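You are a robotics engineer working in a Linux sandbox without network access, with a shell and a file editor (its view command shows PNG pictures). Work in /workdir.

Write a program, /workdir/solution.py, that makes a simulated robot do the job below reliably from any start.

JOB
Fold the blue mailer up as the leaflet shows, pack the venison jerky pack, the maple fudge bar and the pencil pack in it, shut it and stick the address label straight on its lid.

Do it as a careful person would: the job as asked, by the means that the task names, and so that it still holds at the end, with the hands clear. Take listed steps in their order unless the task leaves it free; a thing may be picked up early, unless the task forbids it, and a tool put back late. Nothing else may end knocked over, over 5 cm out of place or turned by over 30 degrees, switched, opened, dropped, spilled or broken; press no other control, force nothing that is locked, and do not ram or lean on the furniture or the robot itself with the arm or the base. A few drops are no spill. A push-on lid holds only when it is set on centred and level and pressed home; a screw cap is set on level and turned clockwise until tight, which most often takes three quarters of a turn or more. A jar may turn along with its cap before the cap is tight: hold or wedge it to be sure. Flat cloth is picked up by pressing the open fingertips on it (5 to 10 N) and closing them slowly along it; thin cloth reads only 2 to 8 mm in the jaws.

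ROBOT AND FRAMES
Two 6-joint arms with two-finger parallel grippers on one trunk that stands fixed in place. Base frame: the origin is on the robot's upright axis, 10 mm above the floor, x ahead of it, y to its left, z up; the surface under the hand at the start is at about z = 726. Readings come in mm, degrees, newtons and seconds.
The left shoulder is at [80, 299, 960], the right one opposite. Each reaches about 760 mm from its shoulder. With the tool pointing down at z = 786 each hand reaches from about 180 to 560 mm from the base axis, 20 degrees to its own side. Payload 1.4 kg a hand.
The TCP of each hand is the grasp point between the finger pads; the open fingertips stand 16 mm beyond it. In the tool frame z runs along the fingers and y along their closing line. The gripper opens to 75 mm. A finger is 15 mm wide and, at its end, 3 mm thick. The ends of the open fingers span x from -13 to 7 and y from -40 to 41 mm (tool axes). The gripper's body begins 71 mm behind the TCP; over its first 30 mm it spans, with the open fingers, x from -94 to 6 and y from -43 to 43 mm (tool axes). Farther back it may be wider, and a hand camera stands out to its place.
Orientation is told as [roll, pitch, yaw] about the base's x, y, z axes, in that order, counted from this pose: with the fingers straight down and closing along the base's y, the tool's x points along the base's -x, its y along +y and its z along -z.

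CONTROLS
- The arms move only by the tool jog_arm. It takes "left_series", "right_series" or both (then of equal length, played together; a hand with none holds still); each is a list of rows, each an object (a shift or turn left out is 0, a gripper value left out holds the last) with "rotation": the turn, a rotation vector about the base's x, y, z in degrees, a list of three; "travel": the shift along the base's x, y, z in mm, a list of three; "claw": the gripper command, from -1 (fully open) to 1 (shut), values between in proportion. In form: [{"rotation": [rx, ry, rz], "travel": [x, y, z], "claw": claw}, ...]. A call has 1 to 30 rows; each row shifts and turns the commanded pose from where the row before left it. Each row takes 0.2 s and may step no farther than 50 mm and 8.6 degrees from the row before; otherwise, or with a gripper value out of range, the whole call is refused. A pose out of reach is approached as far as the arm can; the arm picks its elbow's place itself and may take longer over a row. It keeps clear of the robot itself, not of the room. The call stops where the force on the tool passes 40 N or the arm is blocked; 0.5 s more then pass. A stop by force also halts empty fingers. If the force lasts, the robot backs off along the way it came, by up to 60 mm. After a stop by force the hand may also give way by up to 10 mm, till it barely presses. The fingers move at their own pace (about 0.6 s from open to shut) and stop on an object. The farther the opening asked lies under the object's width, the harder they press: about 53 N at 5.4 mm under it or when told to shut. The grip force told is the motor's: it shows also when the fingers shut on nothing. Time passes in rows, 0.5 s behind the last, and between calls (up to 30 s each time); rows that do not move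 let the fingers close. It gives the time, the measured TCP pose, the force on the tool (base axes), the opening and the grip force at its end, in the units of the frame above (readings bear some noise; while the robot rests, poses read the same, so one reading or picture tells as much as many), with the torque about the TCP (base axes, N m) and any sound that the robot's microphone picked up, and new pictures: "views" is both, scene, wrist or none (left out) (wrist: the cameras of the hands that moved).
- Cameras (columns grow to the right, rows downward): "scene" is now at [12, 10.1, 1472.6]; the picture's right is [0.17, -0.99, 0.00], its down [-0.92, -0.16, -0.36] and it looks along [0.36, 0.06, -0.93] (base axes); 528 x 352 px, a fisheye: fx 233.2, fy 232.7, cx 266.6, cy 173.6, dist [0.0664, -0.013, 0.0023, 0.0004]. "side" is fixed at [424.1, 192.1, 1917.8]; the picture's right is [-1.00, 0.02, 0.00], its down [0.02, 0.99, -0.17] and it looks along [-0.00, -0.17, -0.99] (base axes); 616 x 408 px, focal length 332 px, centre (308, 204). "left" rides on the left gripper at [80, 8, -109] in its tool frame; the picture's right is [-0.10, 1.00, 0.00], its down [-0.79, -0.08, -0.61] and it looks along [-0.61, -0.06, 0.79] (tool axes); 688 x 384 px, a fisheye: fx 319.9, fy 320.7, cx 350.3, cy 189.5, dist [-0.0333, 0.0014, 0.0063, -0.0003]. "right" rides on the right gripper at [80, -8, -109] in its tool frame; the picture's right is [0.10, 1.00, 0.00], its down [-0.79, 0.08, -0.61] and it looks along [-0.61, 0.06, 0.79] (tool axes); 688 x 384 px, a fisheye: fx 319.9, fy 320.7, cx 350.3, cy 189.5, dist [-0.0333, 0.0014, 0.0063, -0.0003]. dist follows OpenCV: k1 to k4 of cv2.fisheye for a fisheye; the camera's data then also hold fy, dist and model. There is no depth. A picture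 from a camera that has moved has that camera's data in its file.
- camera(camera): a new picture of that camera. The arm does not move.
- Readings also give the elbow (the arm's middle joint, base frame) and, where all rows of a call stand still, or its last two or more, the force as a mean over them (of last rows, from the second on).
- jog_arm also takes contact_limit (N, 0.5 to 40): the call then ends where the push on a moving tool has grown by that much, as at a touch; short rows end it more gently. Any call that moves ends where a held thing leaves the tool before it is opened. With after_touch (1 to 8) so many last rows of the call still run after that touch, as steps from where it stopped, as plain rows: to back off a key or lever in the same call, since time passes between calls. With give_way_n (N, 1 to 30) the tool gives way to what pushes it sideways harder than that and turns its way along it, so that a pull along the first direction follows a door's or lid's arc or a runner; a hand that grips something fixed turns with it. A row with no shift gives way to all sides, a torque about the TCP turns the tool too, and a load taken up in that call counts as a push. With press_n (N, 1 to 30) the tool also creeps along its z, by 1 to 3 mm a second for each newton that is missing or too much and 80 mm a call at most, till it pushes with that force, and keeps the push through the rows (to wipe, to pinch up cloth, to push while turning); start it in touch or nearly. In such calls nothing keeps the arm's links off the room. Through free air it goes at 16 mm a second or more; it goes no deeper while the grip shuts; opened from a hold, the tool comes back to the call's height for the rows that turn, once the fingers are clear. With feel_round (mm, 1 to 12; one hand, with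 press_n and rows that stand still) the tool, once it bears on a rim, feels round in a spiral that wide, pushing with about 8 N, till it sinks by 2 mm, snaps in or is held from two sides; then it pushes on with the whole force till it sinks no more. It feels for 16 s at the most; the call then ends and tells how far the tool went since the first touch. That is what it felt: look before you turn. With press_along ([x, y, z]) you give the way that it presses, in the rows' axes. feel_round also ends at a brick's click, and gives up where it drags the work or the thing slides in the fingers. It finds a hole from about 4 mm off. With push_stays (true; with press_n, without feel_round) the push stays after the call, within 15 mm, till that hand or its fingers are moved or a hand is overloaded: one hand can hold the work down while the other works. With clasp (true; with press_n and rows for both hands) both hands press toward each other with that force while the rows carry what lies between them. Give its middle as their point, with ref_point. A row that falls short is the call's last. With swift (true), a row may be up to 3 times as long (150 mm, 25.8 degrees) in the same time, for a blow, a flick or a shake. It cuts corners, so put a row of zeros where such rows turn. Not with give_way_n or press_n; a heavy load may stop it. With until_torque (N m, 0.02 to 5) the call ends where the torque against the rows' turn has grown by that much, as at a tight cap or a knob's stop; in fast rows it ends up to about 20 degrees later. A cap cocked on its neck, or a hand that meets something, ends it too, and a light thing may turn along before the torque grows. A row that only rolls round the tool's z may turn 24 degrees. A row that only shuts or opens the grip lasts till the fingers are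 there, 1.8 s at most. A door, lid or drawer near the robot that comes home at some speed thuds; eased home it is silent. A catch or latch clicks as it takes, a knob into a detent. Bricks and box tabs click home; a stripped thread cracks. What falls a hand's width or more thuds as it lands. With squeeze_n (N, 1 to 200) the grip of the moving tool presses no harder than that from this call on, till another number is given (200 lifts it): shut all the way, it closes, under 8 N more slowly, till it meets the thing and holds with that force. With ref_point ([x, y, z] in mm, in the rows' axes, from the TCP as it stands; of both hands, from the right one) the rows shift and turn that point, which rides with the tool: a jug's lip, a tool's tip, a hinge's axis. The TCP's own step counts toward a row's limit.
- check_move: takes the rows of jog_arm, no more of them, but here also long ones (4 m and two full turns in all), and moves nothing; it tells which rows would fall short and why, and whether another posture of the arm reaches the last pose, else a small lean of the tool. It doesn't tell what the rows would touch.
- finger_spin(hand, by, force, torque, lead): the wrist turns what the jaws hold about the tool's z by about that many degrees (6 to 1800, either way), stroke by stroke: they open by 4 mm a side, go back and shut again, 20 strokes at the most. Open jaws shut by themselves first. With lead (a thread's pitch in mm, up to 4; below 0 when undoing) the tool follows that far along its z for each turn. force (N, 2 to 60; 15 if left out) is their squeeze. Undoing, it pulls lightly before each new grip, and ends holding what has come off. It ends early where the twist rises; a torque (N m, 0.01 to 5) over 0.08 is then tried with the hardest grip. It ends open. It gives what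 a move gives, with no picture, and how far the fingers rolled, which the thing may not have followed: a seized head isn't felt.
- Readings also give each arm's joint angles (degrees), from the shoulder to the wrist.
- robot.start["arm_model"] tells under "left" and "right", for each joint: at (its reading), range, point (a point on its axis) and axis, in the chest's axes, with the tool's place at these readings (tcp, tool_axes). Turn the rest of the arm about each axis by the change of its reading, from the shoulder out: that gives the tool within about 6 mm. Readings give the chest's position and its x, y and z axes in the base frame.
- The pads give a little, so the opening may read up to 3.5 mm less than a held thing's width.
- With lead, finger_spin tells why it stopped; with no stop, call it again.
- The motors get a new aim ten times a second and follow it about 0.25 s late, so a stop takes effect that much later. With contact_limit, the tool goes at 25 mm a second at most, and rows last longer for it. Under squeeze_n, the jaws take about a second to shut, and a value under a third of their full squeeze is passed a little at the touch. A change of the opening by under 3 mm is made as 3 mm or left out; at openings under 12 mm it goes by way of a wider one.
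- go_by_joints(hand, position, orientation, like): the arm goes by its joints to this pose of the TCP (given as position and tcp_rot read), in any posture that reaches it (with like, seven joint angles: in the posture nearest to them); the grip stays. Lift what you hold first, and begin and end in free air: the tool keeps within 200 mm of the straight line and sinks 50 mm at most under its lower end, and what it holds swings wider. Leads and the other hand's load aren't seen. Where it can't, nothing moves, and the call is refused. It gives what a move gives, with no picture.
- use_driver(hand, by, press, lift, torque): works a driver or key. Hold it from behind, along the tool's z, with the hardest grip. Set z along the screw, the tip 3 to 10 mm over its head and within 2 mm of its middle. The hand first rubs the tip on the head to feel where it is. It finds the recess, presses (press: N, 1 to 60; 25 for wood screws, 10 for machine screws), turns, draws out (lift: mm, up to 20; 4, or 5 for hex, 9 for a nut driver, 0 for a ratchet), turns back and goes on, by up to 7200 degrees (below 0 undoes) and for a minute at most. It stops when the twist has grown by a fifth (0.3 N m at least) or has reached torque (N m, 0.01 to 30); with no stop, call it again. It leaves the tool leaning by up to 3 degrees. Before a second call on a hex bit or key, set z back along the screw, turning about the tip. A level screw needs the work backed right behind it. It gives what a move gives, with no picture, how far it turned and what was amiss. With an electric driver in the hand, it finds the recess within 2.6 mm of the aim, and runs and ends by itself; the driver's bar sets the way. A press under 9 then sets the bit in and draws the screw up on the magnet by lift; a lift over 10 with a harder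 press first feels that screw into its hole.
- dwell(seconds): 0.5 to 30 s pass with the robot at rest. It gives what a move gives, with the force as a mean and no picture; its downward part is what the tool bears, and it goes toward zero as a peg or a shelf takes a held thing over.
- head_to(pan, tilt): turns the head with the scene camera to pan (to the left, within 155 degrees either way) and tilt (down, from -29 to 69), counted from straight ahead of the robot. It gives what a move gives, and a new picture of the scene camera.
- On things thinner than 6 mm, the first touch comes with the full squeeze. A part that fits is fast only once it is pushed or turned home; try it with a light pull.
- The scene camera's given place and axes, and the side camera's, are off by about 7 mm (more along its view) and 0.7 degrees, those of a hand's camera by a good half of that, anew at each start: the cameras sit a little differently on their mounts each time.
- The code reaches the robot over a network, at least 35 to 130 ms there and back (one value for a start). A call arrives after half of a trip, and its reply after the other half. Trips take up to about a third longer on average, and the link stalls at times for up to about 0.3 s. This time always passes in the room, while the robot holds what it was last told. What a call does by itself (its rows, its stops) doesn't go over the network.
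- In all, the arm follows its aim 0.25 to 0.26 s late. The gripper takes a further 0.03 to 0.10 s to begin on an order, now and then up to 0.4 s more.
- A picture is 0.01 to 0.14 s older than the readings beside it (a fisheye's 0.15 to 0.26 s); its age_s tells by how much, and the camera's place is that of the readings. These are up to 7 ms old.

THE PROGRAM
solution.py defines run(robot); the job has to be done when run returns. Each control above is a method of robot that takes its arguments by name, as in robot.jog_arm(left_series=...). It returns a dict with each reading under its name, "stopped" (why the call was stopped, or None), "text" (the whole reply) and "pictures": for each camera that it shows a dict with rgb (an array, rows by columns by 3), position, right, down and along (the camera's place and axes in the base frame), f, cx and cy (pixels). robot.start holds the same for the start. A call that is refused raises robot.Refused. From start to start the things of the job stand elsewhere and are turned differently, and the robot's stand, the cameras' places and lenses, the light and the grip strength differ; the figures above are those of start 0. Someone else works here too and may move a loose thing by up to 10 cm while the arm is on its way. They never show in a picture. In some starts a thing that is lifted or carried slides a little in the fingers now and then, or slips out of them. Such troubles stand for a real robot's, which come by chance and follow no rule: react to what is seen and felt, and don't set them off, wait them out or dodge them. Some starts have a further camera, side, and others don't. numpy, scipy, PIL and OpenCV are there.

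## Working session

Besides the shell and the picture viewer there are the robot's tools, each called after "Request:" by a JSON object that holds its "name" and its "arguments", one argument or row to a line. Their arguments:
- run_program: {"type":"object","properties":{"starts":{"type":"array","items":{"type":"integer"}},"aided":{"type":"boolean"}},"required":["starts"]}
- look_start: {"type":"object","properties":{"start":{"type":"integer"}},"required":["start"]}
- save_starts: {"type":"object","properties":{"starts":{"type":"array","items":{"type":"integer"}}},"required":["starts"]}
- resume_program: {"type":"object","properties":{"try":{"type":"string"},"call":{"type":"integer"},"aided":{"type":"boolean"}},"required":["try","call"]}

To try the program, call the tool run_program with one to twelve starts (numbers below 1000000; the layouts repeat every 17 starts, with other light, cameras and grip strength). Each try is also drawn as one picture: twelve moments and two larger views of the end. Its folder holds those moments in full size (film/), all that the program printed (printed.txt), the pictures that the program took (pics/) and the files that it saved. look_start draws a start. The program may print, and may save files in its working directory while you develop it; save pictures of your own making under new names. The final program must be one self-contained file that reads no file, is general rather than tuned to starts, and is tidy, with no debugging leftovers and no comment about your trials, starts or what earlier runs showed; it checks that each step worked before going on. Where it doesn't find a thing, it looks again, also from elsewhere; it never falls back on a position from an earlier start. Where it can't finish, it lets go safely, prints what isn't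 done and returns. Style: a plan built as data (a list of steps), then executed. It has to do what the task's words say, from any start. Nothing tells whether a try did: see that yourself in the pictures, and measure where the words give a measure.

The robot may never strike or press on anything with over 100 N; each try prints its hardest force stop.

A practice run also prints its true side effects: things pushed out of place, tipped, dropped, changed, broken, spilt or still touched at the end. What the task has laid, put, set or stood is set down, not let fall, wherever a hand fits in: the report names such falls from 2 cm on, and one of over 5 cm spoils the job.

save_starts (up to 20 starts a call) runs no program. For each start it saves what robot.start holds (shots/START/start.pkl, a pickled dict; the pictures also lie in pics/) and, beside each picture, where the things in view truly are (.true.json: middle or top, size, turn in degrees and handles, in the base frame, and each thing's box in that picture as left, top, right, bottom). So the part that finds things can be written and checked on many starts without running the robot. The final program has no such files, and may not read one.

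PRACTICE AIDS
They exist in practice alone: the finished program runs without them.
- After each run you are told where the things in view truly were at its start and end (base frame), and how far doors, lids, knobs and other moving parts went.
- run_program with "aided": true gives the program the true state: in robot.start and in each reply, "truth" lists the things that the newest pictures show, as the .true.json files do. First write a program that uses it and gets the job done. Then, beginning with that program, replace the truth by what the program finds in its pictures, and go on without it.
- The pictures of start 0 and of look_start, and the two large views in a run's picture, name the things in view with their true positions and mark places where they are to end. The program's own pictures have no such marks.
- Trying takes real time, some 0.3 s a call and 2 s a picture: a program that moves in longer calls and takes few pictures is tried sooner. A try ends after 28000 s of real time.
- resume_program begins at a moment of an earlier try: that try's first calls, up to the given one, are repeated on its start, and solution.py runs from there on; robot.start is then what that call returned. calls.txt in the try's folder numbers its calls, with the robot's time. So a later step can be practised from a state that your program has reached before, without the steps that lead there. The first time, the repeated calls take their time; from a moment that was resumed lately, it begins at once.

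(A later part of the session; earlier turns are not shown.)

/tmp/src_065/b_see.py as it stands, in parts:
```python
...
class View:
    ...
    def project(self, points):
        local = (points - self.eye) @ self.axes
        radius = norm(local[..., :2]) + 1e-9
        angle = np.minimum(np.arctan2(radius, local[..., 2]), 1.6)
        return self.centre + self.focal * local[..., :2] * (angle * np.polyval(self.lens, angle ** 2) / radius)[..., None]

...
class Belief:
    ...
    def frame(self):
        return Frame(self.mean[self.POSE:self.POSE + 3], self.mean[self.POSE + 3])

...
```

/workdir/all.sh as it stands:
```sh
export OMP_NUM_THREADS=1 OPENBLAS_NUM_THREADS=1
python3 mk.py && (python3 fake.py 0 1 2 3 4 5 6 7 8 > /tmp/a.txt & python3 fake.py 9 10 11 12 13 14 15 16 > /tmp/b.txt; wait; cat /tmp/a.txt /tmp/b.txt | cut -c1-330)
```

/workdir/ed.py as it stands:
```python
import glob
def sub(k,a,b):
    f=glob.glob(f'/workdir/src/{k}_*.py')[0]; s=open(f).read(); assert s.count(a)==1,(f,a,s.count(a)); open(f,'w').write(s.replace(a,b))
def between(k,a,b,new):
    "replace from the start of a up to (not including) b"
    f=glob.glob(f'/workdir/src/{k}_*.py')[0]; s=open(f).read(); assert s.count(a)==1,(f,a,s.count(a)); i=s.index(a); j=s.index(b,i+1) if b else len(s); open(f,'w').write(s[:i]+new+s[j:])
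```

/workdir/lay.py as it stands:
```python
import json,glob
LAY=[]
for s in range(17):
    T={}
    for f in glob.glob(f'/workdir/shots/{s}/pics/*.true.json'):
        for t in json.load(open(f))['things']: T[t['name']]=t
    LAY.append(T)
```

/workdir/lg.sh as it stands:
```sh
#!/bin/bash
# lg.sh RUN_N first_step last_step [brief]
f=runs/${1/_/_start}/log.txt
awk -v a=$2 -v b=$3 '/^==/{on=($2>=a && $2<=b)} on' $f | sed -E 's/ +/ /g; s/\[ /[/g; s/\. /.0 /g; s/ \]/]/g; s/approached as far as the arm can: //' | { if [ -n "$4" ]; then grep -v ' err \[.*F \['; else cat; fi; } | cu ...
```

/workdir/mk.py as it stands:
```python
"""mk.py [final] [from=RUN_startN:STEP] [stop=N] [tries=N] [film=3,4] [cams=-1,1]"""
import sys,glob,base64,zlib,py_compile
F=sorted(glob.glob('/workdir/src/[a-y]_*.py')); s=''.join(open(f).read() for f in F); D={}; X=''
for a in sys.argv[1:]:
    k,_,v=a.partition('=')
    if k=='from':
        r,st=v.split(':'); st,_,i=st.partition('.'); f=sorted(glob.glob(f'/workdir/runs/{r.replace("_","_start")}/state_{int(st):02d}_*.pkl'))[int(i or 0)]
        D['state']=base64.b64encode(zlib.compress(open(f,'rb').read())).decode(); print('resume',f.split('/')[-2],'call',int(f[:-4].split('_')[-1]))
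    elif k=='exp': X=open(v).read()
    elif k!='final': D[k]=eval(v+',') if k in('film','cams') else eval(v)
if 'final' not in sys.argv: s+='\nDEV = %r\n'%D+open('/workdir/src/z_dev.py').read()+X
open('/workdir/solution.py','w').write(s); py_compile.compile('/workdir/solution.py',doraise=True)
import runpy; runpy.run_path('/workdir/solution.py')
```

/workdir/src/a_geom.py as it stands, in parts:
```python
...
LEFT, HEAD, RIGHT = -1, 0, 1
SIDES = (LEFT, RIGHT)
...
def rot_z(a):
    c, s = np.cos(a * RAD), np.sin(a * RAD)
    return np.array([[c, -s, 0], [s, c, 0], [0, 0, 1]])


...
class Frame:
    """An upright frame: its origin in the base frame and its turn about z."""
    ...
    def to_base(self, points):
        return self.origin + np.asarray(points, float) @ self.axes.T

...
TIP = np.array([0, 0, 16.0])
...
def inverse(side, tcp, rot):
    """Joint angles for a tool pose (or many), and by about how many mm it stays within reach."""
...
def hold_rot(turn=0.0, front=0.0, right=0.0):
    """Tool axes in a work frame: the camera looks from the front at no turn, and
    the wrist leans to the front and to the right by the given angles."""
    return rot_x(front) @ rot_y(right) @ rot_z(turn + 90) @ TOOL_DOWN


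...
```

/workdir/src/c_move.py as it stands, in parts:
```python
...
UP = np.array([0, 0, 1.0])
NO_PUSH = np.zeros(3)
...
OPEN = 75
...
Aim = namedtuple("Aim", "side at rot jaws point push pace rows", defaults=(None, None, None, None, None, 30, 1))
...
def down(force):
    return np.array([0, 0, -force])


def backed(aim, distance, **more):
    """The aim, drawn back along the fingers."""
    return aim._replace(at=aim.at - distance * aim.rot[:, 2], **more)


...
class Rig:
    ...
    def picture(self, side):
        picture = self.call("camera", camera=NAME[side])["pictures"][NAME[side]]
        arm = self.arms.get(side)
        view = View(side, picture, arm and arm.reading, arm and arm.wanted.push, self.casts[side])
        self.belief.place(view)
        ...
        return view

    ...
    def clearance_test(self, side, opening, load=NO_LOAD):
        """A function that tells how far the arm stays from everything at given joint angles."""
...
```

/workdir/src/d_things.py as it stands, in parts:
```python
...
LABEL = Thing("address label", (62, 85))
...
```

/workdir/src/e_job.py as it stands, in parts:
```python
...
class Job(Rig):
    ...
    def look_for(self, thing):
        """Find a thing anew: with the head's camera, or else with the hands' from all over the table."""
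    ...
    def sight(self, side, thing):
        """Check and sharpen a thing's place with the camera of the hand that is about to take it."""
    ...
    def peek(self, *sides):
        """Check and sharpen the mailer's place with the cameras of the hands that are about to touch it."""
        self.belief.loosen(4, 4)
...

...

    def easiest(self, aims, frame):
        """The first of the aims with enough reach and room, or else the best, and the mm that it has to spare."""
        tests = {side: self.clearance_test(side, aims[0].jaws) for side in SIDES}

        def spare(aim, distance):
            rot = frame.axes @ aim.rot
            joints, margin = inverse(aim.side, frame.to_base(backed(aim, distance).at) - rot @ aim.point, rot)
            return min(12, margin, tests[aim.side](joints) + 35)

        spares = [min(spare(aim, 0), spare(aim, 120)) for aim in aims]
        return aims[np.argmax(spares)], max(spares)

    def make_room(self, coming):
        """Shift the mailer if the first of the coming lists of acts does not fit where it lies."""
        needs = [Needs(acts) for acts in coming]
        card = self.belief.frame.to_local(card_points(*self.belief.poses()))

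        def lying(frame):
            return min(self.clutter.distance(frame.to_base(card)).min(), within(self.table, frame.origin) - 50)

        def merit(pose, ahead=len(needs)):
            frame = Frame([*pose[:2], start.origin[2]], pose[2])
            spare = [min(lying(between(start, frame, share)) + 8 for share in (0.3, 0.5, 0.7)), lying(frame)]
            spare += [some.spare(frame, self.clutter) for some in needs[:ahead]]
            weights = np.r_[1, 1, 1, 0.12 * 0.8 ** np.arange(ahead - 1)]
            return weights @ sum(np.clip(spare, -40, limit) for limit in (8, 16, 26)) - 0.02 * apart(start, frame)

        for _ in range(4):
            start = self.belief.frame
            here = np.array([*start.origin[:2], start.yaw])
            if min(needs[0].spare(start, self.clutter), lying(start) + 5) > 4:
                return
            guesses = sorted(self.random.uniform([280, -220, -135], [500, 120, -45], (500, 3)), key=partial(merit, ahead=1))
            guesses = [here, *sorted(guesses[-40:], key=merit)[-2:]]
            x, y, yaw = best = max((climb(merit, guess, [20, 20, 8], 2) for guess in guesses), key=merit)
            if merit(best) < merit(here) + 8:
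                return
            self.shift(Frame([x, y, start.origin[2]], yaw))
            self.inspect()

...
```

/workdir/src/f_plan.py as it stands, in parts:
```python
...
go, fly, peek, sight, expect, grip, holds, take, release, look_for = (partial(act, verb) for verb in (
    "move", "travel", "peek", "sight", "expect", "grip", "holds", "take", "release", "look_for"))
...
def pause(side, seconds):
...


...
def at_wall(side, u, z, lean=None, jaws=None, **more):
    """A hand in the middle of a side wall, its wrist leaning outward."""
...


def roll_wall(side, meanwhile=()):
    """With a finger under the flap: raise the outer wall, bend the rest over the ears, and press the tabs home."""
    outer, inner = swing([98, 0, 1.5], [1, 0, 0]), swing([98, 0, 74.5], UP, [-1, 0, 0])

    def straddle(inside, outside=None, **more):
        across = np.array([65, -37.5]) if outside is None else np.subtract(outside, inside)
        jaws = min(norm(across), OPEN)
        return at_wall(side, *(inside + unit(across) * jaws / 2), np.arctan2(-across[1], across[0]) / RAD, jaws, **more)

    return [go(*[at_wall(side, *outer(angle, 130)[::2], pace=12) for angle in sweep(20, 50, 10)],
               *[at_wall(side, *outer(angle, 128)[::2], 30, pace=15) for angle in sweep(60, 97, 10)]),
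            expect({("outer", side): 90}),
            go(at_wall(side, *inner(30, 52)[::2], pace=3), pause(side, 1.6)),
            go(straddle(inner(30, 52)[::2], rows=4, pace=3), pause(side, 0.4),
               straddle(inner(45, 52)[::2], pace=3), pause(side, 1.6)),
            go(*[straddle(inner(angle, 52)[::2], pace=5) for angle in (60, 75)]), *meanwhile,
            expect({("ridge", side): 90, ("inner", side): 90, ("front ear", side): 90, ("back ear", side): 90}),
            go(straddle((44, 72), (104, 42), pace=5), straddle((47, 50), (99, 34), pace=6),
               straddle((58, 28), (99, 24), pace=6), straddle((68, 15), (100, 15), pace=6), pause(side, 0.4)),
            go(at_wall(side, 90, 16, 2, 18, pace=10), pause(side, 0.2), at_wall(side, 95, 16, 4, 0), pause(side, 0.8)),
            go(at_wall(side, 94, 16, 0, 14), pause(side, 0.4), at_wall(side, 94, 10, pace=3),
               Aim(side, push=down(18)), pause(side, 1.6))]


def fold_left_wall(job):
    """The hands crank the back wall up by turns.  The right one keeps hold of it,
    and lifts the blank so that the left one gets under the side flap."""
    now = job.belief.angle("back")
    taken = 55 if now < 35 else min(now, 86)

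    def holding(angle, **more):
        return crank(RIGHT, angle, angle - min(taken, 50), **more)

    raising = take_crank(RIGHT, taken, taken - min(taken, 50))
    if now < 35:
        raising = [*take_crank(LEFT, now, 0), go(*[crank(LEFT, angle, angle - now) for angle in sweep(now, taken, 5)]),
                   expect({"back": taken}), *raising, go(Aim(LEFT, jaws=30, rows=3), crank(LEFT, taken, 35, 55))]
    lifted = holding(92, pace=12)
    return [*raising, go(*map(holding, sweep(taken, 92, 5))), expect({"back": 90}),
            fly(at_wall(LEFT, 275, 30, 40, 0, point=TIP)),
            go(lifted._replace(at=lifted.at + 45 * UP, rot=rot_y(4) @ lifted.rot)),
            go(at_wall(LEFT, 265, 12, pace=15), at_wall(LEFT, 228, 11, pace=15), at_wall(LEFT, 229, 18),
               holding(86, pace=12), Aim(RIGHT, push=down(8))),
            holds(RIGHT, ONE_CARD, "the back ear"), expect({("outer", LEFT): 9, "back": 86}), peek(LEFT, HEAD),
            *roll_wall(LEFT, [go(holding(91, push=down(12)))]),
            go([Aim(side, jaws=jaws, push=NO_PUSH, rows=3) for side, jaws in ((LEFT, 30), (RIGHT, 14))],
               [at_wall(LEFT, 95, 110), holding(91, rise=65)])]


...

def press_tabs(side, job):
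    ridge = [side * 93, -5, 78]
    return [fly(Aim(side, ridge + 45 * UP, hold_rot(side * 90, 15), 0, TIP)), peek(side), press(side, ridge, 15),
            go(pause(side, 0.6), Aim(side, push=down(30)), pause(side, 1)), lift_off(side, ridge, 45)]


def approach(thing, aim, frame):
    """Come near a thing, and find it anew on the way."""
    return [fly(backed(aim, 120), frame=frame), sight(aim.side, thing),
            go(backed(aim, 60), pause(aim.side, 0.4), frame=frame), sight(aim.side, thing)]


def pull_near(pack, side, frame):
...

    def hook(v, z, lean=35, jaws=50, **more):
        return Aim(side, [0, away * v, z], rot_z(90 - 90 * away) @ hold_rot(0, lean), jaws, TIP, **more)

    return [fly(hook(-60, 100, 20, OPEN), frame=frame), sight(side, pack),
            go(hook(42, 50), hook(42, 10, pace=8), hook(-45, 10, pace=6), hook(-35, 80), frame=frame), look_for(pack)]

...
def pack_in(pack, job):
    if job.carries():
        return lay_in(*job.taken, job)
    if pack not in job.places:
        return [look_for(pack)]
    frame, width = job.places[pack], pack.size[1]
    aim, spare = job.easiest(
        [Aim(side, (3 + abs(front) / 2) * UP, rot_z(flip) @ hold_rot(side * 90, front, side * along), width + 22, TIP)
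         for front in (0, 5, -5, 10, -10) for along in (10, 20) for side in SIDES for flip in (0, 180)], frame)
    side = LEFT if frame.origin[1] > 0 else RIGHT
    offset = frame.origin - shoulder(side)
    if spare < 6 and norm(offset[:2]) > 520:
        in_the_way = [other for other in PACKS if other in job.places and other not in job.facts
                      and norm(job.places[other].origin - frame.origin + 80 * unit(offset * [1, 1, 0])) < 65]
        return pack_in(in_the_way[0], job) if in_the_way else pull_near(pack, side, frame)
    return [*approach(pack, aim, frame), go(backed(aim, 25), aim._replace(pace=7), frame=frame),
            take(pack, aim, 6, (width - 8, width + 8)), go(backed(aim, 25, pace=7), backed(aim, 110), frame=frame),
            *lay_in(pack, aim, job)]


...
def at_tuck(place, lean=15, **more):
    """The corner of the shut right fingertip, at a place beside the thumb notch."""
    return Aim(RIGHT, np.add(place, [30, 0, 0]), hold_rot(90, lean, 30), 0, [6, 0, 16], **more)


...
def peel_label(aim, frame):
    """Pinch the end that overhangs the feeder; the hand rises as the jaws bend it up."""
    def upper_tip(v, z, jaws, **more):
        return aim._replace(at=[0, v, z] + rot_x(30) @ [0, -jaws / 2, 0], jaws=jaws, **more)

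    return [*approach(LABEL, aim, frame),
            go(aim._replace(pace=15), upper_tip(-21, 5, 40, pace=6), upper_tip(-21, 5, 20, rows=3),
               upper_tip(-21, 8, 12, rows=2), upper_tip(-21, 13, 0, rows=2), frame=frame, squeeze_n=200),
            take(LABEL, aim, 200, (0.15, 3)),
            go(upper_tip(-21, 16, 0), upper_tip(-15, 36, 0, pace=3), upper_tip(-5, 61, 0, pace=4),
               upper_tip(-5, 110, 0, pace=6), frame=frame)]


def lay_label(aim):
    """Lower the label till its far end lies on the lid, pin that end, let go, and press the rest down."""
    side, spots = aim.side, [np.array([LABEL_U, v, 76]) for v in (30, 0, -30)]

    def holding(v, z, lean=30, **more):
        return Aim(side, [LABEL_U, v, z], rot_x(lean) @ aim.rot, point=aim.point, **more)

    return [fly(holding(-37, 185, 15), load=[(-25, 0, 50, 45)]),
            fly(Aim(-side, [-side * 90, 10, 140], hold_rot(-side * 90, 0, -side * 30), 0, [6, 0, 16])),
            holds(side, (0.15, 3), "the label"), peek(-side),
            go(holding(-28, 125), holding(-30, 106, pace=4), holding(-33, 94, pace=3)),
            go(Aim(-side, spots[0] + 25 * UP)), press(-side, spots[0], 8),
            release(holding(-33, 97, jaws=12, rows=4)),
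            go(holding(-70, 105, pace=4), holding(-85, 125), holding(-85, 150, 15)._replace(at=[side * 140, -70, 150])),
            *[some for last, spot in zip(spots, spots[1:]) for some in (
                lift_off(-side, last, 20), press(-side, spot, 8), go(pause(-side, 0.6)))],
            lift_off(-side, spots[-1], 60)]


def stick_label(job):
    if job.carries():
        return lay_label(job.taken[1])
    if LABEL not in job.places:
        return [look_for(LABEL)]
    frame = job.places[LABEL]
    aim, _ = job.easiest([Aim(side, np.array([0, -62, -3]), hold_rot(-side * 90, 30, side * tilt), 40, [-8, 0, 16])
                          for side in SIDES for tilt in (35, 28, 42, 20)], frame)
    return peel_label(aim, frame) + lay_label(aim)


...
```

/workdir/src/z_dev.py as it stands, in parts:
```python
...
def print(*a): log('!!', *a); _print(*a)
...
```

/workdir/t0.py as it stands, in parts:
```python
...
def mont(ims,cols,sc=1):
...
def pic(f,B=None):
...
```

```bash
cd /workdir; cat > /tmp/p.py <<'EOF'
from ed import *
sub('f','''    def hook(v, z, lean=35, jaws=50, **more):
        return Aim(side, [0, away * v, z], rot_z(90 - 90 * away) @ hold_rot(0, lean), jaws, TIP, **more)

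    return [fly(hook(-60, 100, 20, OPEN), frame=frame), sight(side, pack),
            go(hook(42, 50), hook(42, 10, pace=8), hook(-45, 10, pace=6), hook(-35, 80), frame=frame), look_for(pack)]''',
'''    def hook(v, z, lean=45, jaws=50, **more):
        return Aim(side, [0, away * v, z], rot_z(90 - 90 * away) @ hold_rot(0, lean), jaws, CORNER, **more)

    return [fly(hook(-65, 95, 26, OPEN), frame=frame), sight(side, pack),
            go(hook(36, 34), hook(36, 8, pace=8), hook(-48, 8, pace=6), hook(-40, 70), frame=frame), look_for(pack)]''')
sub('f','hold_rot(90, lean, 30), 0, [6, 0, 16]','hold_rot(90, lean, 30), 0, CORNER')
sub('f','-side * 30), 0, [6, 0, 16]','-side * 30), 0, CORNER')
sub('a','WRIST = ',"CORNER = np.array([6, 0, 16.0])  # of the fingertips, on the camera's side\nWRIST = ")
EOF
PYTHONPATH=. python3 /tmp/p.py; bash all.sh | grep -v "Not done" | uniq
```

```text
0 calls 258 pics 111 sim 687 cpu 9  1:(379,-9,-91) 16:(472,-13,-90)
1 calls 301 pics 143 sim 810 cpu 15  1:(379,-114,-112) 2:(377,-111,-91) 4:(351,-102,-103) 7:(312,-95,-104) 9:(351,-101,-90) 11:(430,-30,-78) 16:(468,-16,-90)
2 calls 296 pics 136 sim 796 cpu 16  1:(393,-124,-97) 7:(359,-92,-133) 8:(359,-125,-90) 9:(356,-121,-86) [9! -9 17] 11:(427,-53,-78) 16:(469,-17,-90)
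3 calls 258 pics 111 sim 690 cpu 9  3:(394,14,-88) 16:(464,-26,-90)
stick the address label on the lid: a move would leave the arm's reach
4 calls 276 pics 140 sim 762 cpu 10  1:(368,10,-91) 13:(0,0,PULL) 16:(458,-20,-90)
5 calls 260 pics 111 sim 700 cpu 10  1:(358,-5,-90) 16:(459,-23,-90)
stick the address label on the lid: a pose is out of reach
6 calls 296 pics 155 sim 780 cpu 18  1:(356,-120,-56) <1 -9> <1 -9> <1 -18> <1 -18> <1 -10> 3:(333,-98,-87) 4:(331,-126,-101) 7:(314,-89,-90) 9:(348,-109,-90) [9! 2 15] 11:(427,-37,-79) 16:(465,-17,-90)
7 calls 275 pics 122 sim 731 cpu 12  7:(346,-61,-112) 9:(354,-80,-90) 11:(429,3,-80) 16:(472,-16,-90)
8 calls 278 pics 125 sim 733 cpu 11  3:(400,-101,-104) 7:(356,-46,-134) 9:(353,-92,-90) 16:(458,-25,-91)
9 calls 266 pics 116 sim 723 cpu 9  1:(382,-32,-92) 15:(0,0,PULL) 16:(454,-25,-91)
10 calls 269 pics 118 sim 734 cpu 11  1:(385,-35,-93) 9:(387,-55,-84) 16:(471,-19,-90)
11 calls 260 pics 111 sim 700 cpu 9  2:(399,20,-88) 16:(472,-13,-90)
lift the front wall's edge: a move would leave the arm's reach
fold the front wall up: a pose is out of reach
12 calls 315 pics 154 sim 835 cpu 23  1:(390,-137,-140) 2:(331,-179,-67) 2:(315,-170,-62) 2:(304,-117,-102) 2:(333,-176,-67) <2 -8> <2 -8> <2 -11> <2 -11> <2 4> 3:(321,-165,-85) 4:(323,-149,-101) [4! 1 16] 7:(287,-109,-106) [9! -52 26] <9 12> 11:(425,-50,-80) 16:(472,-21,-90)
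13 calls 286 pics 129 sim 771 cpu 16  2:(390,-116,-99) 7:(321,-86,-90) 9:(348,-113,-90) [9! 0 25] 11:(427,-48,-80) 16:(465,-21,-90)
14 calls 270 pics 115 sim 732 cpu 11  3:(360,-70,-94) 11:(427,-41,-79) 16:(466,-15,-90)
15 calls 266 pics 116 sim 722 cpu 10  1:(380,-26,-92) 15:(0,0,PULL) 16:(458,-22,-90)
16 calls 275 pics 125 sim 748 cpu 12  1:(355,-67,-55) 3:(344,-30,-91) 9:(358,-25,-90) 16:(463,-19,-90)
```

```bash
cd /workdir; for s in 4 6; do awk '/^== 20/{n++} n==1' /tmp/dry/$s/log.txt | sed -E 's/ +/ /g' | cut -c1-100 | head -12; done; cat > /tmp/r.py <<'EOF'
from t0 import *
from lay import LAY
np.set_printoptions(precision=0)
for st in range(17):
    t=LAY[st]['address label']; F=Frame(t['centre'],t['yaw']); o=[]
    for tilt in (20,28,35,42):
        R=F.axes@hold_rot(-90,30,tilt); m=[]
        for p in ([0,-62,-3],[0,-21,13],[0,-5,110]):
            q,mm=inverse(1,F.to_base(p)-R@[-8,0,16],R); m.append(mm)
        o.append(np.array(m))
    print(st,*o,q)
EOF
PYTHONPATH=.:$PYTHONPATH python3 /tmp/r.py
```

```text
== 20 stick the address label on the lid call 356 t682
 spare 6 lying 146
 359 t688 l [-33.9 -84.9 39.3] err [ 0.5 1.7 -0.2] F [-0.9 0.5 0. ] g 40.0
 360 t688 l [-33.9 -84.9 39.3] err [ 0.5 1.7 -0.2] F [-0.9 0.5 0. ] g 40.0
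!! stick the address label on the lid: a move would leave the arm's reach
 366 t695 l [-269.7 -31.9 190.3] err [ 0.3 -1.9 0.3] F [-0.4 0.9 0. ] g 0.0
 366 t695 r [269.5 -30.4 190.3] err [-0.5 -0.4 0.3] F [-0.5 -1.7 -0.3] g 0.0
 366 inspect 1.00 [458.1 -20.1 742. -90.4] err [ 40.1 -53.1 0. -5.4] fw 92/-0 bw 86/-0 l 91/nan tf 8
== 20 stick the address label on the lid call 415 t753
 spare 10 lying 54
!! stick the address label on the lid: a pose is out of reach
 421 t758 l [-269.7 -31.9 190.3] err [ 0.3 -1.9 0.3] F [-0.1 -0.5 -1. ] g 0.0
 421 t758 r [269.5 -30.6 190.3] err [-0.5 -0.6 0.3] F [-0. -0.1 -0.3] g 0.0
 421 inspect 1.00 [464.9 -16.9 735. -90.3] err [224.9 153.1 0. 16.7] fw 92/nan bw 86/-0 l 91/-0 tf 8
0 [44. 54. 81.] [59. 68. 71.] [72. 81. 59.] [86. 85. 45.] [-53.  17. 120.  66.  44.  20.]
1 [ 90. 100.  70.] [92. 91. 52.] [73. 71. 36.] [54. 51. 18.] [-52.  35.  92.  79.  46.  14.]
2 [81. 98. 98.] [96. 97. 84.] [87. 86. 70.] [80. 78. 53.] [-48.  32.  95.  62.  41.  38.]
3 [73. 73. 37.] [52. 51. 16.] [32. 30. -2.] [ 13.  10. -21.] [-36.  48.  70.  99.  53.  -1.]
4 [11. 20. 22.] [10. 29. 31.] [ 9. 30. 38.] [12. 32. 45.] [-31. -10. 146.  10.  51.  95.]
5 [98. 96. 57.] [75. 73. 37.] [54. 51. 17.] [33. 28. -5.] [-28.  47.  69.  90.  46.  14.]
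6 [42. 43.  9.] [ 19.  19. -13.] [ -0.  -2. -33.] [-21. -23. -55.] [-60.  62.  45. 115.  61. -13.]
7 [104. 103.  64.] [82. 80. 44.] [61. 59. 26.] [41. 38.  6.] [-44.  42.  81.  85.  47.  11.]
8 [54. 55. 55.] [58. 63. 63.] [63. 71. 70.] [70. 79. 78.] [-39.  15. 118.  24.  44.  79.]
9 [58. 70. 70.] [64. 80. 78.] [71. 88. 87.] [78. 79. 80.] [-41.  17. 113.  34.  42.  70.]
10 [64. 80. 99.] [79. 93. 86.] [88. 87. 72.] [82. 79. 56.] [-47.  26. 106.  60.  41.  34.]
11 [73. 87. 90.] [89. 96. 75.] [90. 88. 60.] [80. 78. 43.] [-42.  29. 100.  67.  42.  27.]
12 [ 92. 101.  64.] [84. 83. 46.] [65. 64. 29.] [47. 45. 12.] [-64.  35.  93.  82.  48.   8.]
13 [ 95. 113.  97.] [97. 98. 85.] [86. 87. 71.] [77. 76. 54.] [-47.  37.  86.  61.  40.  45.]
14 [86. 96. 70.] [92. 92. 53.] [74. 73. 36.] [55. 53. 19.] [-55.  33.  95.  79.  46.  14.]
15 [102. 109.  83.] [96. 96. 67.] [88. 87. 51.] [71. 66. 31.] [-47.  39.  80.  72.  41.  33.]
16 [45. 61. 91.] [58. 72. 90.] [70. 84. 79.] [80. 78. 66.] [-50.  16. 117.  55.  41.  39.]
```

```bash
cd /workdir; cat > /tmp/p.py <<'EOF'
from ed import *
between('e','    def easiest','    def make_room','''    def easiest(self, aims, frame, lift=0):
        """The first of the aims with enough reach and room, or else the best, and the mm that it has to spare."""
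        clearance = self.clearance_test(aims[0].side, aims[0].jaws)

        def spare(aim, place):
            rot = frame.axes @ aim.rot
            joints, margin = inverse(aim.side, frame.to_base(place) - rot @ aim.point, rot)
            return min(12, margin, clearance(joints) + 35)

        spares = [min(spare(aim, place) for place in (aim.at, aim.at + lift * UP, backed(aim, 120).at)) for aim in aims]
        return aims[np.argmax(spares)], max(spares)

''')
sub('f','''    frame, width = job.places[pack], pack.size[1]
''','''    frame, width = job.places[pack], pack.size[1]
    side = nearer_hand(frame)
''')
sub('f',' for along in (10, 20) for side in SIDES for flip',' for along in (10, 20) for flip')
sub('f','''    side = LEFT if frame.origin[1] > 0 else RIGHT
''','')
sub('f','def approach(','''def nearer_hand(frame):
    return LEFT if frame.origin[1] > 0 else RIGHT


def approach(''')
sub('f','''    frame = job.places[LABEL]
''','''    frame = job.places[LABEL]
    side = nearer_hand(frame)
''')
sub('f','for side in SIDES for tilt in (35, 28, 42, 20)], frame)','for tilt in (35, 28, 42, 20, 12)], frame, 130)')
sub('f','upper_tip(-5, 110, 0','upper_tip(-20, 105, 0')
EOF
PYTHONPATH=. python3 /tmp/p.py; python3 mk.py; python3 fake.py 3 4 6 0; python3 mk.py from=065_4:10.1 at=12 clicks=2 tries=4 stop=16 film=13 cams=-1
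```

```text
3 calls 258 pics 111 sim 689 cpu 8  3:(394,14,-88) 16:(464,-26,-90)
4 calls 268 pics 116 sim 733 cpu 9  1:(368,10,-91) 13:(0,0,PULL) 16:(458,-8,-90)
6 calls 308 pics 150 sim 824 cpu 18  1:(356,-120,-56) <1 -9> <1 -9> <1 -18> <1 -18> <1 -10> 3:(333,-98,-87) 4:(331,-126,-101) 7:(314,-89,-90) 9:(348,-109,-90) [9! 2 15] 11:(427,-37,-79) 16:(465,-21,-90) 20:(464,-20,-79)
0 calls 258 pics 111 sim 687 cpu 9  1:(379,-9,-91) 16:(472,-13,-90)
resume 065_start4 call 335
```

```bash
cd /workdir; python3 mk.py from=065_4:10.1 at=12 clicks=2 tries=4 film=16,17,18,20 cams=-1,1
```

```text
resume 065_start4 call 335
```

Request:
{"name": "resume_program", "arguments": {
  "try": "065_start4",
  "call": 335,
  "aided": true
}}

```text
start 4: the program ran to its end; ended at 555 s after 44 calls; force stops 0; side effects: none; picture: runs/066_start4/film.png
truly, at the start (base frame, mm): blue mailer middle [418.0, 33.0, 743.0], turned -85.0 degrees; venison jerky pack middle [652.0, 446.0, 753.0], turned 113.0 degrees; blue mailer inside top [422.0, 34.0, 744.0], turned -85.0 degrees; maple fudge bar middle [577.0, 417.0, 753.0], turned 111.0 degrees; pencil pack middle [502.0, 389.0, 753.0], turned 109.0 degrees; address label middle [393.0, -334.0, 816.0], turned -126.0 degrees; blue mailer right front ear middle [334.0, -96.0, 743.0], turned to -0.0 degrees (shut 90.0, open 0.0); blue mailer front wall middle [323.0, 25.0, 743.0], turned to -0.0 degrees (shut 90.0, open 0.0); blue mailer right outer wall middle [429.0, -101.0, 743.0], turned to -0.0 degrees (shut 90.0, open 0.0); blue mailer right wall top middle [432.0, -141.0, 743.0], turned to 0.0 degrees (shut 90.0, open 0.0); blue mailer left front ear middle [314.0, 146.0, 743.0], turned to -0.0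 degrees (shut 90.0, open 0.0); blue mailer right inner wall middle [435.0, -180.0, 743.0], turned to 0.0 degrees (shut 90.0, open 0.0); blue mailer right back ear middle [522.0, -80.0, 743.0], turned to 0.0 degrees (shut 90.0, open 0.0); blue mailer left outer wall middle [407.0, 168.0, 743.0], turned to -0.0 degrees (shut 90.0, open 0.0); blue mailer back wall middle [513.0, 41.0, 743.0], turned to -0.0 degrees (shut 90.0, open 0.0); blue mailer left wall top middle [403.0, 207.0, 743.0], turned to 0.0 degrees (shut 90.0, open 0.0)
truly, at the end (base frame, mm): blue mailer middle [382.0, -19.0, 743.0], turned -93.0 degrees; venison jerky pack middle [652.0, 446.0, 753.0], turned 113.0 degrees; blue mailer inside top [386.0, -19.0, 744.0], turned -93.0 degrees; maple fudge bar middle [577.0, 417.0, 753.0], turned 111.0 degrees; pencil pack middle [502.0, 389.0, 753.0], turned 109.0 degrees; address label middle [393.0, -334.0, 816.0], turned -126.0 degrees; label feeder middle [425.0, -358.0, 779.0], turned -126.0 degrees; blue mailer right lid wing middle [439.0, -136.0, 873.0], turned to -0.2 degrees (shut 90.0, open 0.0); blue mailer left lid wing middle [451.0, 93.0, 873.0], turned to -1.4 degrees (shut 90.0, open 0.0); blue mailer right wall top middle [377.0, -114.0, 817.0], turned to 69.6 degrees (shut 90.0, open 0.0); blue mailer left wall top middle [387.0, 77.0, 816.0], turned to 91.4 degrees (shut 90.0, open 0.0); blue mailer right outer wall middle [377.0, -117.0, 779.0], turned to 89.9 degrees (shut 90.0, open 0.0); blue mailer left front ear middle [353.0, 78.0, 779.0], turned to 89.5 degrees (shut 90.0, open 0.0); blue mailer left outer wall middle [387.0, 80.0, 779.0], turned to 89.6 degrees (shut 90.0, open 0.0); blue mailer right front ear middle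 [344.0, -112.0, 779.0], turned to 89.6 degrees (shut 90.0, open 0.0); blue mailer right inner wall middle [378.0, -109.0, 782.0], turned to 108.8 degrees (shut 90.0, open 0.0)
truly, parts that move: blue mailer right front ear turns from 90 (shut) to 0 (open) degrees: -0 at the start, -0 to 90 on the way, 89.6 at the end; blue mailer front wall turns from 90 (shut) to 0 (open) degrees: -0 at the start, -0 to 90.4 on the way, 88.2 at the end; blue mailer right outer wall turns from 90 (shut) to 0 (open) degrees: -0 at the start, -0 to 90.3 on the way, 89.9 at the end; blue mailer right wall top turns from 90 (shut) to 0 (open) degrees: 0 at the start, -0.4 to 99.3 on the way, 69.6 at the end; blue mailer left front ear turns from 90 (shut) to 0 (open) degrees: -0 at the start, -0 to 90 on the way, 89.5 at the end; blue mailer right inner wall turns from 90 (shut) to 0 (open) degrees: 0 at the start, -0.5 to 109.5 on the way, 108.8 at the end; blue mailer right back ear turns from 90 (shut) to 0 (open) degrees: 0 at the start, 0 to 91.3 on the way, 89.6 at the end; blue mailer left outer wall turns from 90 (shut) to 0 (open) degrees: -0 at the start, -0 to 90.3 on the way, 89.6 at the end
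```

```bash
cd /workdir; ./lg.sh 066_4 12 12 | head -24; ./lg.sh 065_4 10 10 | head -44 | tail -26;  ./lg.sh 065_4 9 9 | tail -22
```

```text
== 12 click the right wall's two tabs home call 335 t497
 spare 90 lying 118
 337 peek [379.4 -15.2 740.0 -93.1] err [-1.6 1.8 -2.0 -0.1] rwt 90/69 riw 90/110 fit 0.91
 338 t504 r [91.2 -2.8 77.1] err [-1.8 2.2 -0.9] F [0.2 -2.6 20.2] g 0.0
 339 t506 r [91.7 -3.3 74.6] err [-1.3 1.7 -3.4] F [-2.5 -0.5 26.7] g 0.0
 340 t508 r [91.7 -4.5 120.5] err [-1.3 0.5 -2.5] F [0.4 0.5 -2.2] g 0.0
 346 t513 l [-270.0 -29.9 189.4] err [-0.0 0.1 -0.6] F [0.3 3.4 1.3] g 0.0
 346 t513 r [270.1 -29.5 188.0] err [0.1 0.5 -2.0] F [-1.0 -1.8 -1.1] g 0.0
 346 inspect 0.93 [379.8 -16.5 740.0 -93.1] err [-1.2 0.5 -2.0 -0.1] rwt 90/69 riw 90/109 fit 0.95
== 12 click the right wall's two tabs home call 346 t513
 spare 90 lying 117
 348 peek [380.2 -16.6 740.0 -93.3] err [-0.8 0.4 -2.0 -0.3] rwt 90/69 riw 90/109 fit 0.91
 349 t518 r [91.9 -2.9 77.0] err [-1.1 2.1 -1.0] F [-2.5 -3.4 20.0] g 0.0
 350 blue[381, -17, 744] y-93 t1
 350 t520 r [93.4 -3.3 74.3] err [0.4 1.7 -3.7] F [-3.2 -1.2 27.1] g 0.0
 351 blue[382, -18, 743] y-93 t0
 351 t522 r [93.3 -2.9 121.9] err [0.3 2.1 -1.1] F [0.1 -0.4 -2.0] g 0.0
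 357 t527 l [-272.3 -33.1 189.2] err [-2.3 -3.1 -0.8] F [0.7 2.9 0.8] g 0.0
 357 t527 r [268.0 -29.3 187.8] err [-2.0 0.7 -2.2] F [0.2 -1.0 -0.3] g 0.0
 357 inspect 0.93 [380.3 -17.4 740.0 -92.8] err [-1.7 0.6 -2.0 0.2] rwt 90/70 riw 90/109 fit 0.96
== 12 click the right wall's two tabs home call 357 t527
 spare 90 lying 117
 359 peek [380.8 -17.9 740.0 -93.0] err [-1.2 0.1 -2.0 -0.0] rwt 90/70 riw 90/109 fit 0.92
 360 t531 r [90.6 -3.9 77.3] err [-2.4 1.1 -0.7] F [-0.7 -3.3 18.8] g 0.0
 301 addr[393, -334, 816] y-126 t0 blue[383, -11, 743] y-93 t0 riw=9 rwt=10 row=18
 301 t461 l [-96.1 -2.9 35.2] err [-1.1 1.1 0.2] F [0.8 1.0 15.2] g 8.7
 301 t461 r [223.5 -1.4 45.2] err [3.5 2.6 -2.8] F [0.3 -1.1 1.3] g 0.0
 304 riw=7 rwt=8 row=90 rfe=90
 304 t465 r [83.7 -2.1 126.0] err [1.3 1.9 -2.5] F [3.5 -4.1 0.8] g 0.0
 307 riw=13 rwt=15
 307 t469 r [74.4 -0.2 118.3] err [2.4 3.8 -1.2] F [1.9 0.2 3.1] g 0.0
 310 rwt=34
 310 t475 r [92.1 -1.0 92.0] err [-1.6 3.0 -0.5] F [1.7 -2.7 3.5] g 74.8
 313 rwt=65 rbe=90
 313 t477 r [78.0 -0.9 68.8] err [-2.2 3.1 -0.4] F [1.2 0.6 4.1] g 74.8
 316 riw=60 rwt=99
 316 t481 r [78.3 2.0 15.9] err [-5.7 6.0 0.9] F [1.8 -2.6 3.1] g 31.3
 319 blue[382, -15, 743] y-93 t0 riw=109 rwt=71
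 319 t483 r [93.9 0.6 16.9] err [-1.1 4.6 0.9] F [-10.1 3.4 4.2] g 9.6
 322 blue[381, -15, 743] y-93 t0
 322 t486 r [91.1 -2.0 9.5] err [-2.9 2.0 -0.5] F [0.8 0.1 27.1] g 13.6
 325 blue[381, -17, 743] y-93 t0
 325 t489 l [-95.7 -3.8 109.8] err [-0.7 0.2 -0.2] F [-0.4 0.3 -1.7] g 29.6
 325 t489 r [93.4 -2.4 110.1] err [-1.6 1.6 0.1] F [0.6 0.4 -3.1] g 29.6
 328 bw=89
 333 t497 l [-271.1 -30.3 189.5] err [-1.1 -0.3 -0.5] F [-0.3 3.5 0.5] g 0.0
 333 t497 r [269.3 -29.2 188.3] err [-0.7 0.8 -1.7] F [-0.6 -2.0 -0.3] g 0.0
 335 inspect 0.92 [379.9 -16.0 740.0 -93.1] err [-1.1 1.0 -2.0 -0.1] rwt 90/69 riw 90/110 fit 0.94
== 10 fold the right wall call 335 t497
halt
 253 t411 l [-84.0 -3.0 127.4] err [-1.6 1.0 -1.2] F [-3.0 -1.0 0.3] g 0.0
 256 liw=14 lwt=18 lfe=90
 256 t415 l [-74.3 -1.8 119.7] err [-2.3 2.2 0.1] F [-3.4 -1.6 1.8] g 0.0
 259 blue[386, -19, 743] y-92 t0 lwt=33 lbe=90
 259 t421 l [-93.0 -1.4 93.2] err [0.7 2.6 0.7] F [-1.2 -1.1 3.1] g 74.5
 262 lwt=62
 262 t423 l [-79.6 -1.5 70.8] err [0.7 2.5 1.6] F [-1.5 -0.1 3.4] g 74.5
 265 llw=-3
 265 t424 r [92.6 34.3 38.2] err [-2.4 5.5 1.9] F [-1.6 3.2 13.7] g 2.3
 268 blue[387, -20, 743] y-93 t0 liw=87 lwt=73
 268 t427 l [-80.7 0.9 16.9] err [3.3 4.9 1.9] F [-1.6 -1.3 2.7] g 31.3
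 271 blue[384, -16, 743] y-92 t0 liw=108
 271 t430 l [-96.6 -1.4 16.2] err [-1.6 2.6 0.2] F [10.4 3.6 0.3] g 9.3
 274 blue[385, -16, 743] y-92 t0 liw=90 lwt=90 heard click, click
 274 t433 l [-93.3 -2.0 9.9] err [0.7 2.0 -0.1] F [-0.2 2.0 19.9] g 14.2
 277 blue[385, -15, 743] y-92 t0 lwt=92 rbe=81 liw=88
 277 t435 l [-96.8 -3.8 110.5] err [-1.8 0.2 0.5] F [-0.2 0.1 -1.7] g 30.2
 277 t435 r [93.5 11.5 100.9] err [-1.5 2.2 -0.3] F [0.1 0.0 -3.0] g 14.2
 280 bw=91 fw=88
 285 t444 l [-272.4 -31.0 188.9] err [-2.4 -1.0 -1.1] F [0.7 2.4 -0.2] g 0.0
 285 t444 r [270.2 -28.5 190.3] err [0.2 1.5 0.3] F [-0.8 -2.9 -1.0] g 0.0
 287 inspect 0.93 [383.5 -14.0 740.0 -92.0] err [-1.5 1.0 -2.0 -0.0] fit 0.96
```

```bash
cd /workdir; for d in runs/03[3-9]_* runs/04[0-3]_* runs/06[3-4]_*; do [ -f $d/log.txt ] && grep -q -E "iw=1[01][0-9]|click" $d/log.txt && { echo "# $d"; grep -B2 -A1 -E "iw=1[01][0-9]|click" $d/log.txt | sed -E 's/ +/ /g' | cut -c1-110 | tail -14; }; done | head -90
```

```text
# runs/034_start11
66 t220 d l at [-81.1 -13.4 35.8] err [1.9 4.6 5.8] F [-1.7 -1.3 2.2] g 31.2
 !! ['stopped in row 4 (left hand): the held thing left the tool; the commanded pose is now the measured one']
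 blue m[372.0, -21.0, 727.0] y-91.0 t0 rbe=92 lfe=92 liw=100 low=90 lwt=53 lbe=90
67 t222 d l at [-82.6 -13.4 32.8] err [0.4 4.6 2.8] F [-1.3 0.1 6.7] g 30.9
 lfe=89 liw=102 low=89
68 t223 e l at [-88.7 -12.4 31. ] err [1.8 5.6 5. ] F [-1. -0.8 2.7] g 18.0
# runs/035_start11
 liw=94 lwt=15 lfe=-56 fw=83
67 t220 c l at [-74.6 -15.1 42.8] err [0.4 2.9 1.8] F [-3.3 -2.5 3.7] g 48.9
 blue m[370.0, -14.0, 727.0] y-88.0 t0 rbe=91 liw=116 low=89 lwt=14
68 t222 d l at [-81.2 -14.9 31.6] err [1.8 3.1 1.6] F [-2.5 -2.6 2.7] g 33.3
# runs/038_start11
 blue m[375.0, -21.0, 727.0] y-91.0 t0 liw=90 lwt=18 fw=88
64 t219 c l at [-76.1 -13.8 43.8] err [-1.1 4.2 2.8] F [-2.1 -1.5 4.1] g 49.8
 blue m[375.0, -22.0, 727.0] y-91.0 t0 rbe=89 liw=109 lwt=19
65 t220 d l at [-82.9 -13.9 32.3] err [0.1 4.1 2.3] F [-1.4 0.5 3.5] g 32.1
# runs/041_start11
 liw=61 lwt=99 fw=88
71 t237 f l at [-99.1 -15.3 16.7] err [-4.1 2.7 0.7] F [10.6 6.3 3.9] g 9.3
 blue m[371.0, -18.0, 727.0] y-89.0 t0 rbe=90 liw=110 lwt=70
72 t239 f2 l at [-97.8 -15.7 17.2] err [-2.8 2.3 1.2] F [-5. -2.4 2.6] g 8.4
 blue m[372.0, -18.0, 727.0] y-89.0 t0 liw=106 lwt=74
73 t241 rel l at [-95.1 -15.6 117.4] err [-0.1 2.4 -2.6] F [-0. -0.3 -3. ] g 29.4
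 blue m[372.0, -18.0, 728.0] y-89.0 t0 lwt=78 liw=101 low=90
# runs/042_start11
74 t245 p15 l at [-89.9 -12.4 72.4] err [ 3.1 -2.4 -5.6] F [1.9 0.1 5.1] g 0.0
 !! ['heard: click, click']
 blue m[372.0, -18.0, 727.0] y-89.0 t0 lwt=81 liw=99
```

```bash
cd /workdir; ls runs/066_start4 | head -20 | tr '\n' ' '; cat > /tmp/r.py <<'EOF'
from t0 import *
ims=[]
for f,s in (('p343_l',1),('p345_r',-1)):
    B,v=pic(f'/workdir/runs/066_start4/{f}.pkl'); F=B.frame
    # rectify the inner wall plane and the floor next to it
    V,Z=np.meshgrid(np.arange(-62,62,.2),np.arange(30,-30,-.2))
    P=np.dstack([s*(90.2+np.minimum(Z,0)),V,2.4+np.maximum(Z,0)])
    ims.append(cv2.remap(v.picture['rgb'][:,:,::-1].copy(),np.float32(v.project(F.to_base(P))),None,cv2.INTER_CUBIC))
mont([cv2.convertScaleAbs(i,alpha=1.6) for i in ims],2)
EOF
PYTHONPATH=.:$PYTHONPATH python3 /tmp/r.py
```

```text
calls.txt film film.png log.txt p337_r.pkl p343_l.pkl p344_s.pkl p345_r.pkl p348_r.pkl p354_l.pkl p355_s.pkl p356_r.pkl p359_r.pkl p365_l.pkl p366_s.pkl p367_r.pkl p370_r.pkl p376_l.pkl p377_s.pkl p378_r.pkl 
```

View /workdir/v/a.png

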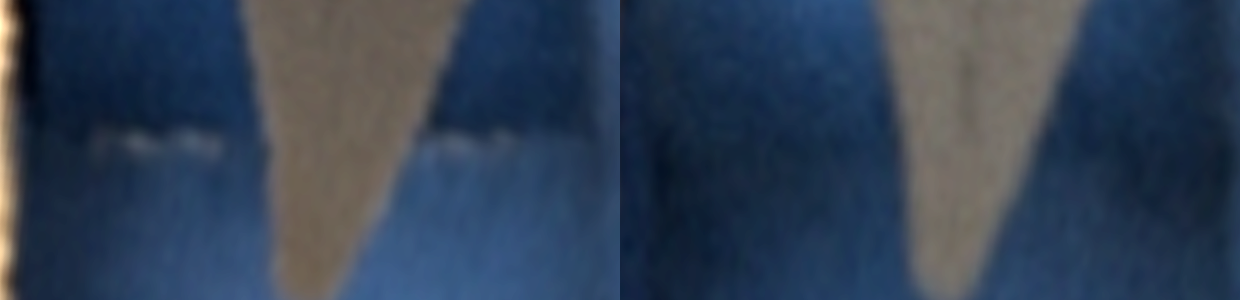

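```bash
cd /workdir; cat > /tmp/p.py <<'EOF'
from ed import *
between('f','            go(at_wall(side, 90, 16, 2, 18, pace=10)','def fold_left_wall','''            *seat_tabs(side, 18)]


''')
sub('f','def roll_wall(','''def seat_tabs(side, force):
    """Squeeze the inner wall's foot over its slots, then press on the wall's top with the palm."""
    return [go(at_wall(side, 91, 16, 0, 18, pace=10), pause(side, 0.2), at_wall(side, 95, 16, 0, 0), pause(side, 0.6),
               at_wall(side, 96, 16, -4, rows=3), pause(side, 0.6)),
            go(at_wall(side, 95, 16, 0, 14, rows=2), pause(side, 0.4), at_wall(side, 95, 10, pace=3),
               Aim(side, push=down(force)), pause(side, 1.6))]


def roll_wall(''')
between('f','def press_tabs','def nearer_hand','''def press_tabs(side, job):
    return [fly(at_wall(side, 93, 105, 0, 40, point=TIP)), peek(side), go(at_wall(side, 88, 16, pace=15)), *seat_tabs(side, 27),
            go(Aim(side, jaws=30, push=NO_PUSH, rows=3), at_wall(side, 95, 110))]


''')
EOF
PYTHONPATH=. python3 /tmp/p.py; python3 mk.py from=065_4:10.1 at=12 clicks=2 tries=4 film=16,17,18,20 cams=-1,1
```

```text
resume 065_start4 call 335
```

Request:
{"name": "resume_program", "arguments": {
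  "try": "065_start4",
  "call": 335,
  "aided": true
}}

```text
start 4: the program ran to its end; ended at 613 s after 61 calls; force stops 0; side effects: none; picture: runs/067_start4/film.png
truly, at the start (base frame, mm): blue mailer middle [418.0, 33.0, 743.0], turned -85.0 degrees; venison jerky pack middle [652.0, 446.0, 753.0], turned 113.0 degrees; blue mailer inside top [422.0, 34.0, 744.0], turned -85.0 degrees; maple fudge bar middle [577.0, 417.0, 753.0], turned 111.0 degrees; pencil pack middle [502.0, 389.0, 753.0], turned 109.0 degrees; address label middle [393.0, -334.0, 816.0], turned -126.0 degrees; blue mailer right front ear middle [334.0, -96.0, 743.0], turned to -0.0 degrees (shut 90.0, open 0.0); blue mailer front wall middle [323.0, 25.0, 743.0], turned to -0.0 degrees (shut 90.0, open 0.0); blue mailer right outer wall middle [429.0, -101.0, 743.0], turned to -0.0 degrees (shut 90.0, open 0.0); blue mailer right wall top middle [432.0, -141.0, 743.0], turned to 0.0 degrees (shut 90.0, open 0.0); blue mailer left front ear middle [314.0, 146.0, 743.0], turned to -0.0 degrees (shut 90.0, open 0.0); blue mailer right inner wall middle [435.0, -180.0, 743.0], turned to 0.0 degrees (shut 90.0, open 0.0); blue mailer right back ear middle [522.0, -80.0, 743.0], turned to 0.0 degrees (shut 90.0, open 0.0); blue mailer left outer wall middle [407.0, 168.0, 743.0], turned to -0.0 degrees (shut 90.0, open 0.0); blue mailer back wall middle [513.0, 41.0, 743.0], turned to -0.0 degrees (shut 90.0, open 0.0); blue mailer left wall top middle [403.0, 207.0, 743.0], turned to 0.0 degrees (shut 90.0, open 0.0)
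truly, at the end (base frame, mm): blue mailer middle [386.0, -17.0, 743.0], turned -94.0 degrees; venison jerky pack middle [650.0, 445.0, 753.0], turned 112.0 degrees; blue mailer inside top [390.0, -17.0, 744.0], turned -94.0 degrees; maple fudge bar middle [605.0, 435.0, 753.0], turned 112.0 degrees; pencil pack middle [503.0, 389.0, 753.0], turned 109.0 degrees; address label middle [393.0, -334.0, 816.0], turned -126.0 degrees; label feeder middle [425.0, -358.0, 779.0], turned -126.0 degrees; blue mailer right lid wing middle [440.0, -135.0, 873.0], turned to -0.2 degrees (shut 90.0, open 0.0); blue mailer left lid wing middle [455.0, 93.0, 873.0], turned to -1.4 degrees (shut 90.0, open 0.0); blue mailer right wall top middle [380.0, -112.0, 816.0], turned to 93.2 degrees (shut 90.0, open 0.0); blue mailer left wall top middle [392.0, 78.0, 816.0], turned to 91.4 degrees (shut 90.0, open 0.0); blue mailer right outer wall middle [379.0, -115.0, 779.0], turned to 89.6 degrees (shut 90.0, open 0.0); blue mailer left front ear middle [359.0, 80.0, 778.0], turned to 89.5 degrees (shut 90.0, open 0.0); blue mailer left outer wall middle [392.0, 81.0, 779.0], turned to 89.6 degrees (shut 90.0, open 0.0); blue mailer right front ear middle [347.0, -110.0, 778.0], turned to 89.5 degrees (shut 90.0, open 0.0); blue mailer right inner wall middle [380.0, -108.0, 779.0], turned to 86.2 degrees (shut 90.0, open 0.0)
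truly, parts that move: blue mailer right front ear turns from 90 (shut) to 0 (open) degrees: -0 at the start, -0 to 89.9 on the way, 89.5 at the end; blue mailer front wall turns from 90 (shut) to 0 (open) degrees: -0 at the start, -0 to 89.3 on the way, 89.3 at the end; blue mailer right outer wall turns from 90 (shut) to 0 (open) degrees: -0 at the start, -0 to 90.3 on the way, 89.6 at the end; blue mailer right wall top turns from 90 (shut) to 0 (open) degrees: 0 at the start, 0 to 93.2 on the way, 93.2 at the end; blue mailer left front ear turns from 90 (shut) to 0 (open) degrees: -0 at the start, -0 to 89.5 on the way, 89.5 at the end; blue mailer right inner wall turns from 90 (shut) to 0 (open) degrees: 0 at the start, 0 to 109.5 on the way, 86.2 at the end; blue mailer right back ear turns from 90 (shut) to 0 (open) degrees: 0 at the start, 0 to 0 on the way, 0 at the end; blue mailer left outer wall turns from 90 (shut) to 0 (open) degrees: -0 at the start, -0 to 89.6 on the way, 89.6 at the end
pack the venison jerky pack: the left hand does not hold the venison jerky pack
pack the venison jerky pack: the left hand does not hold the venison jerky pack
```

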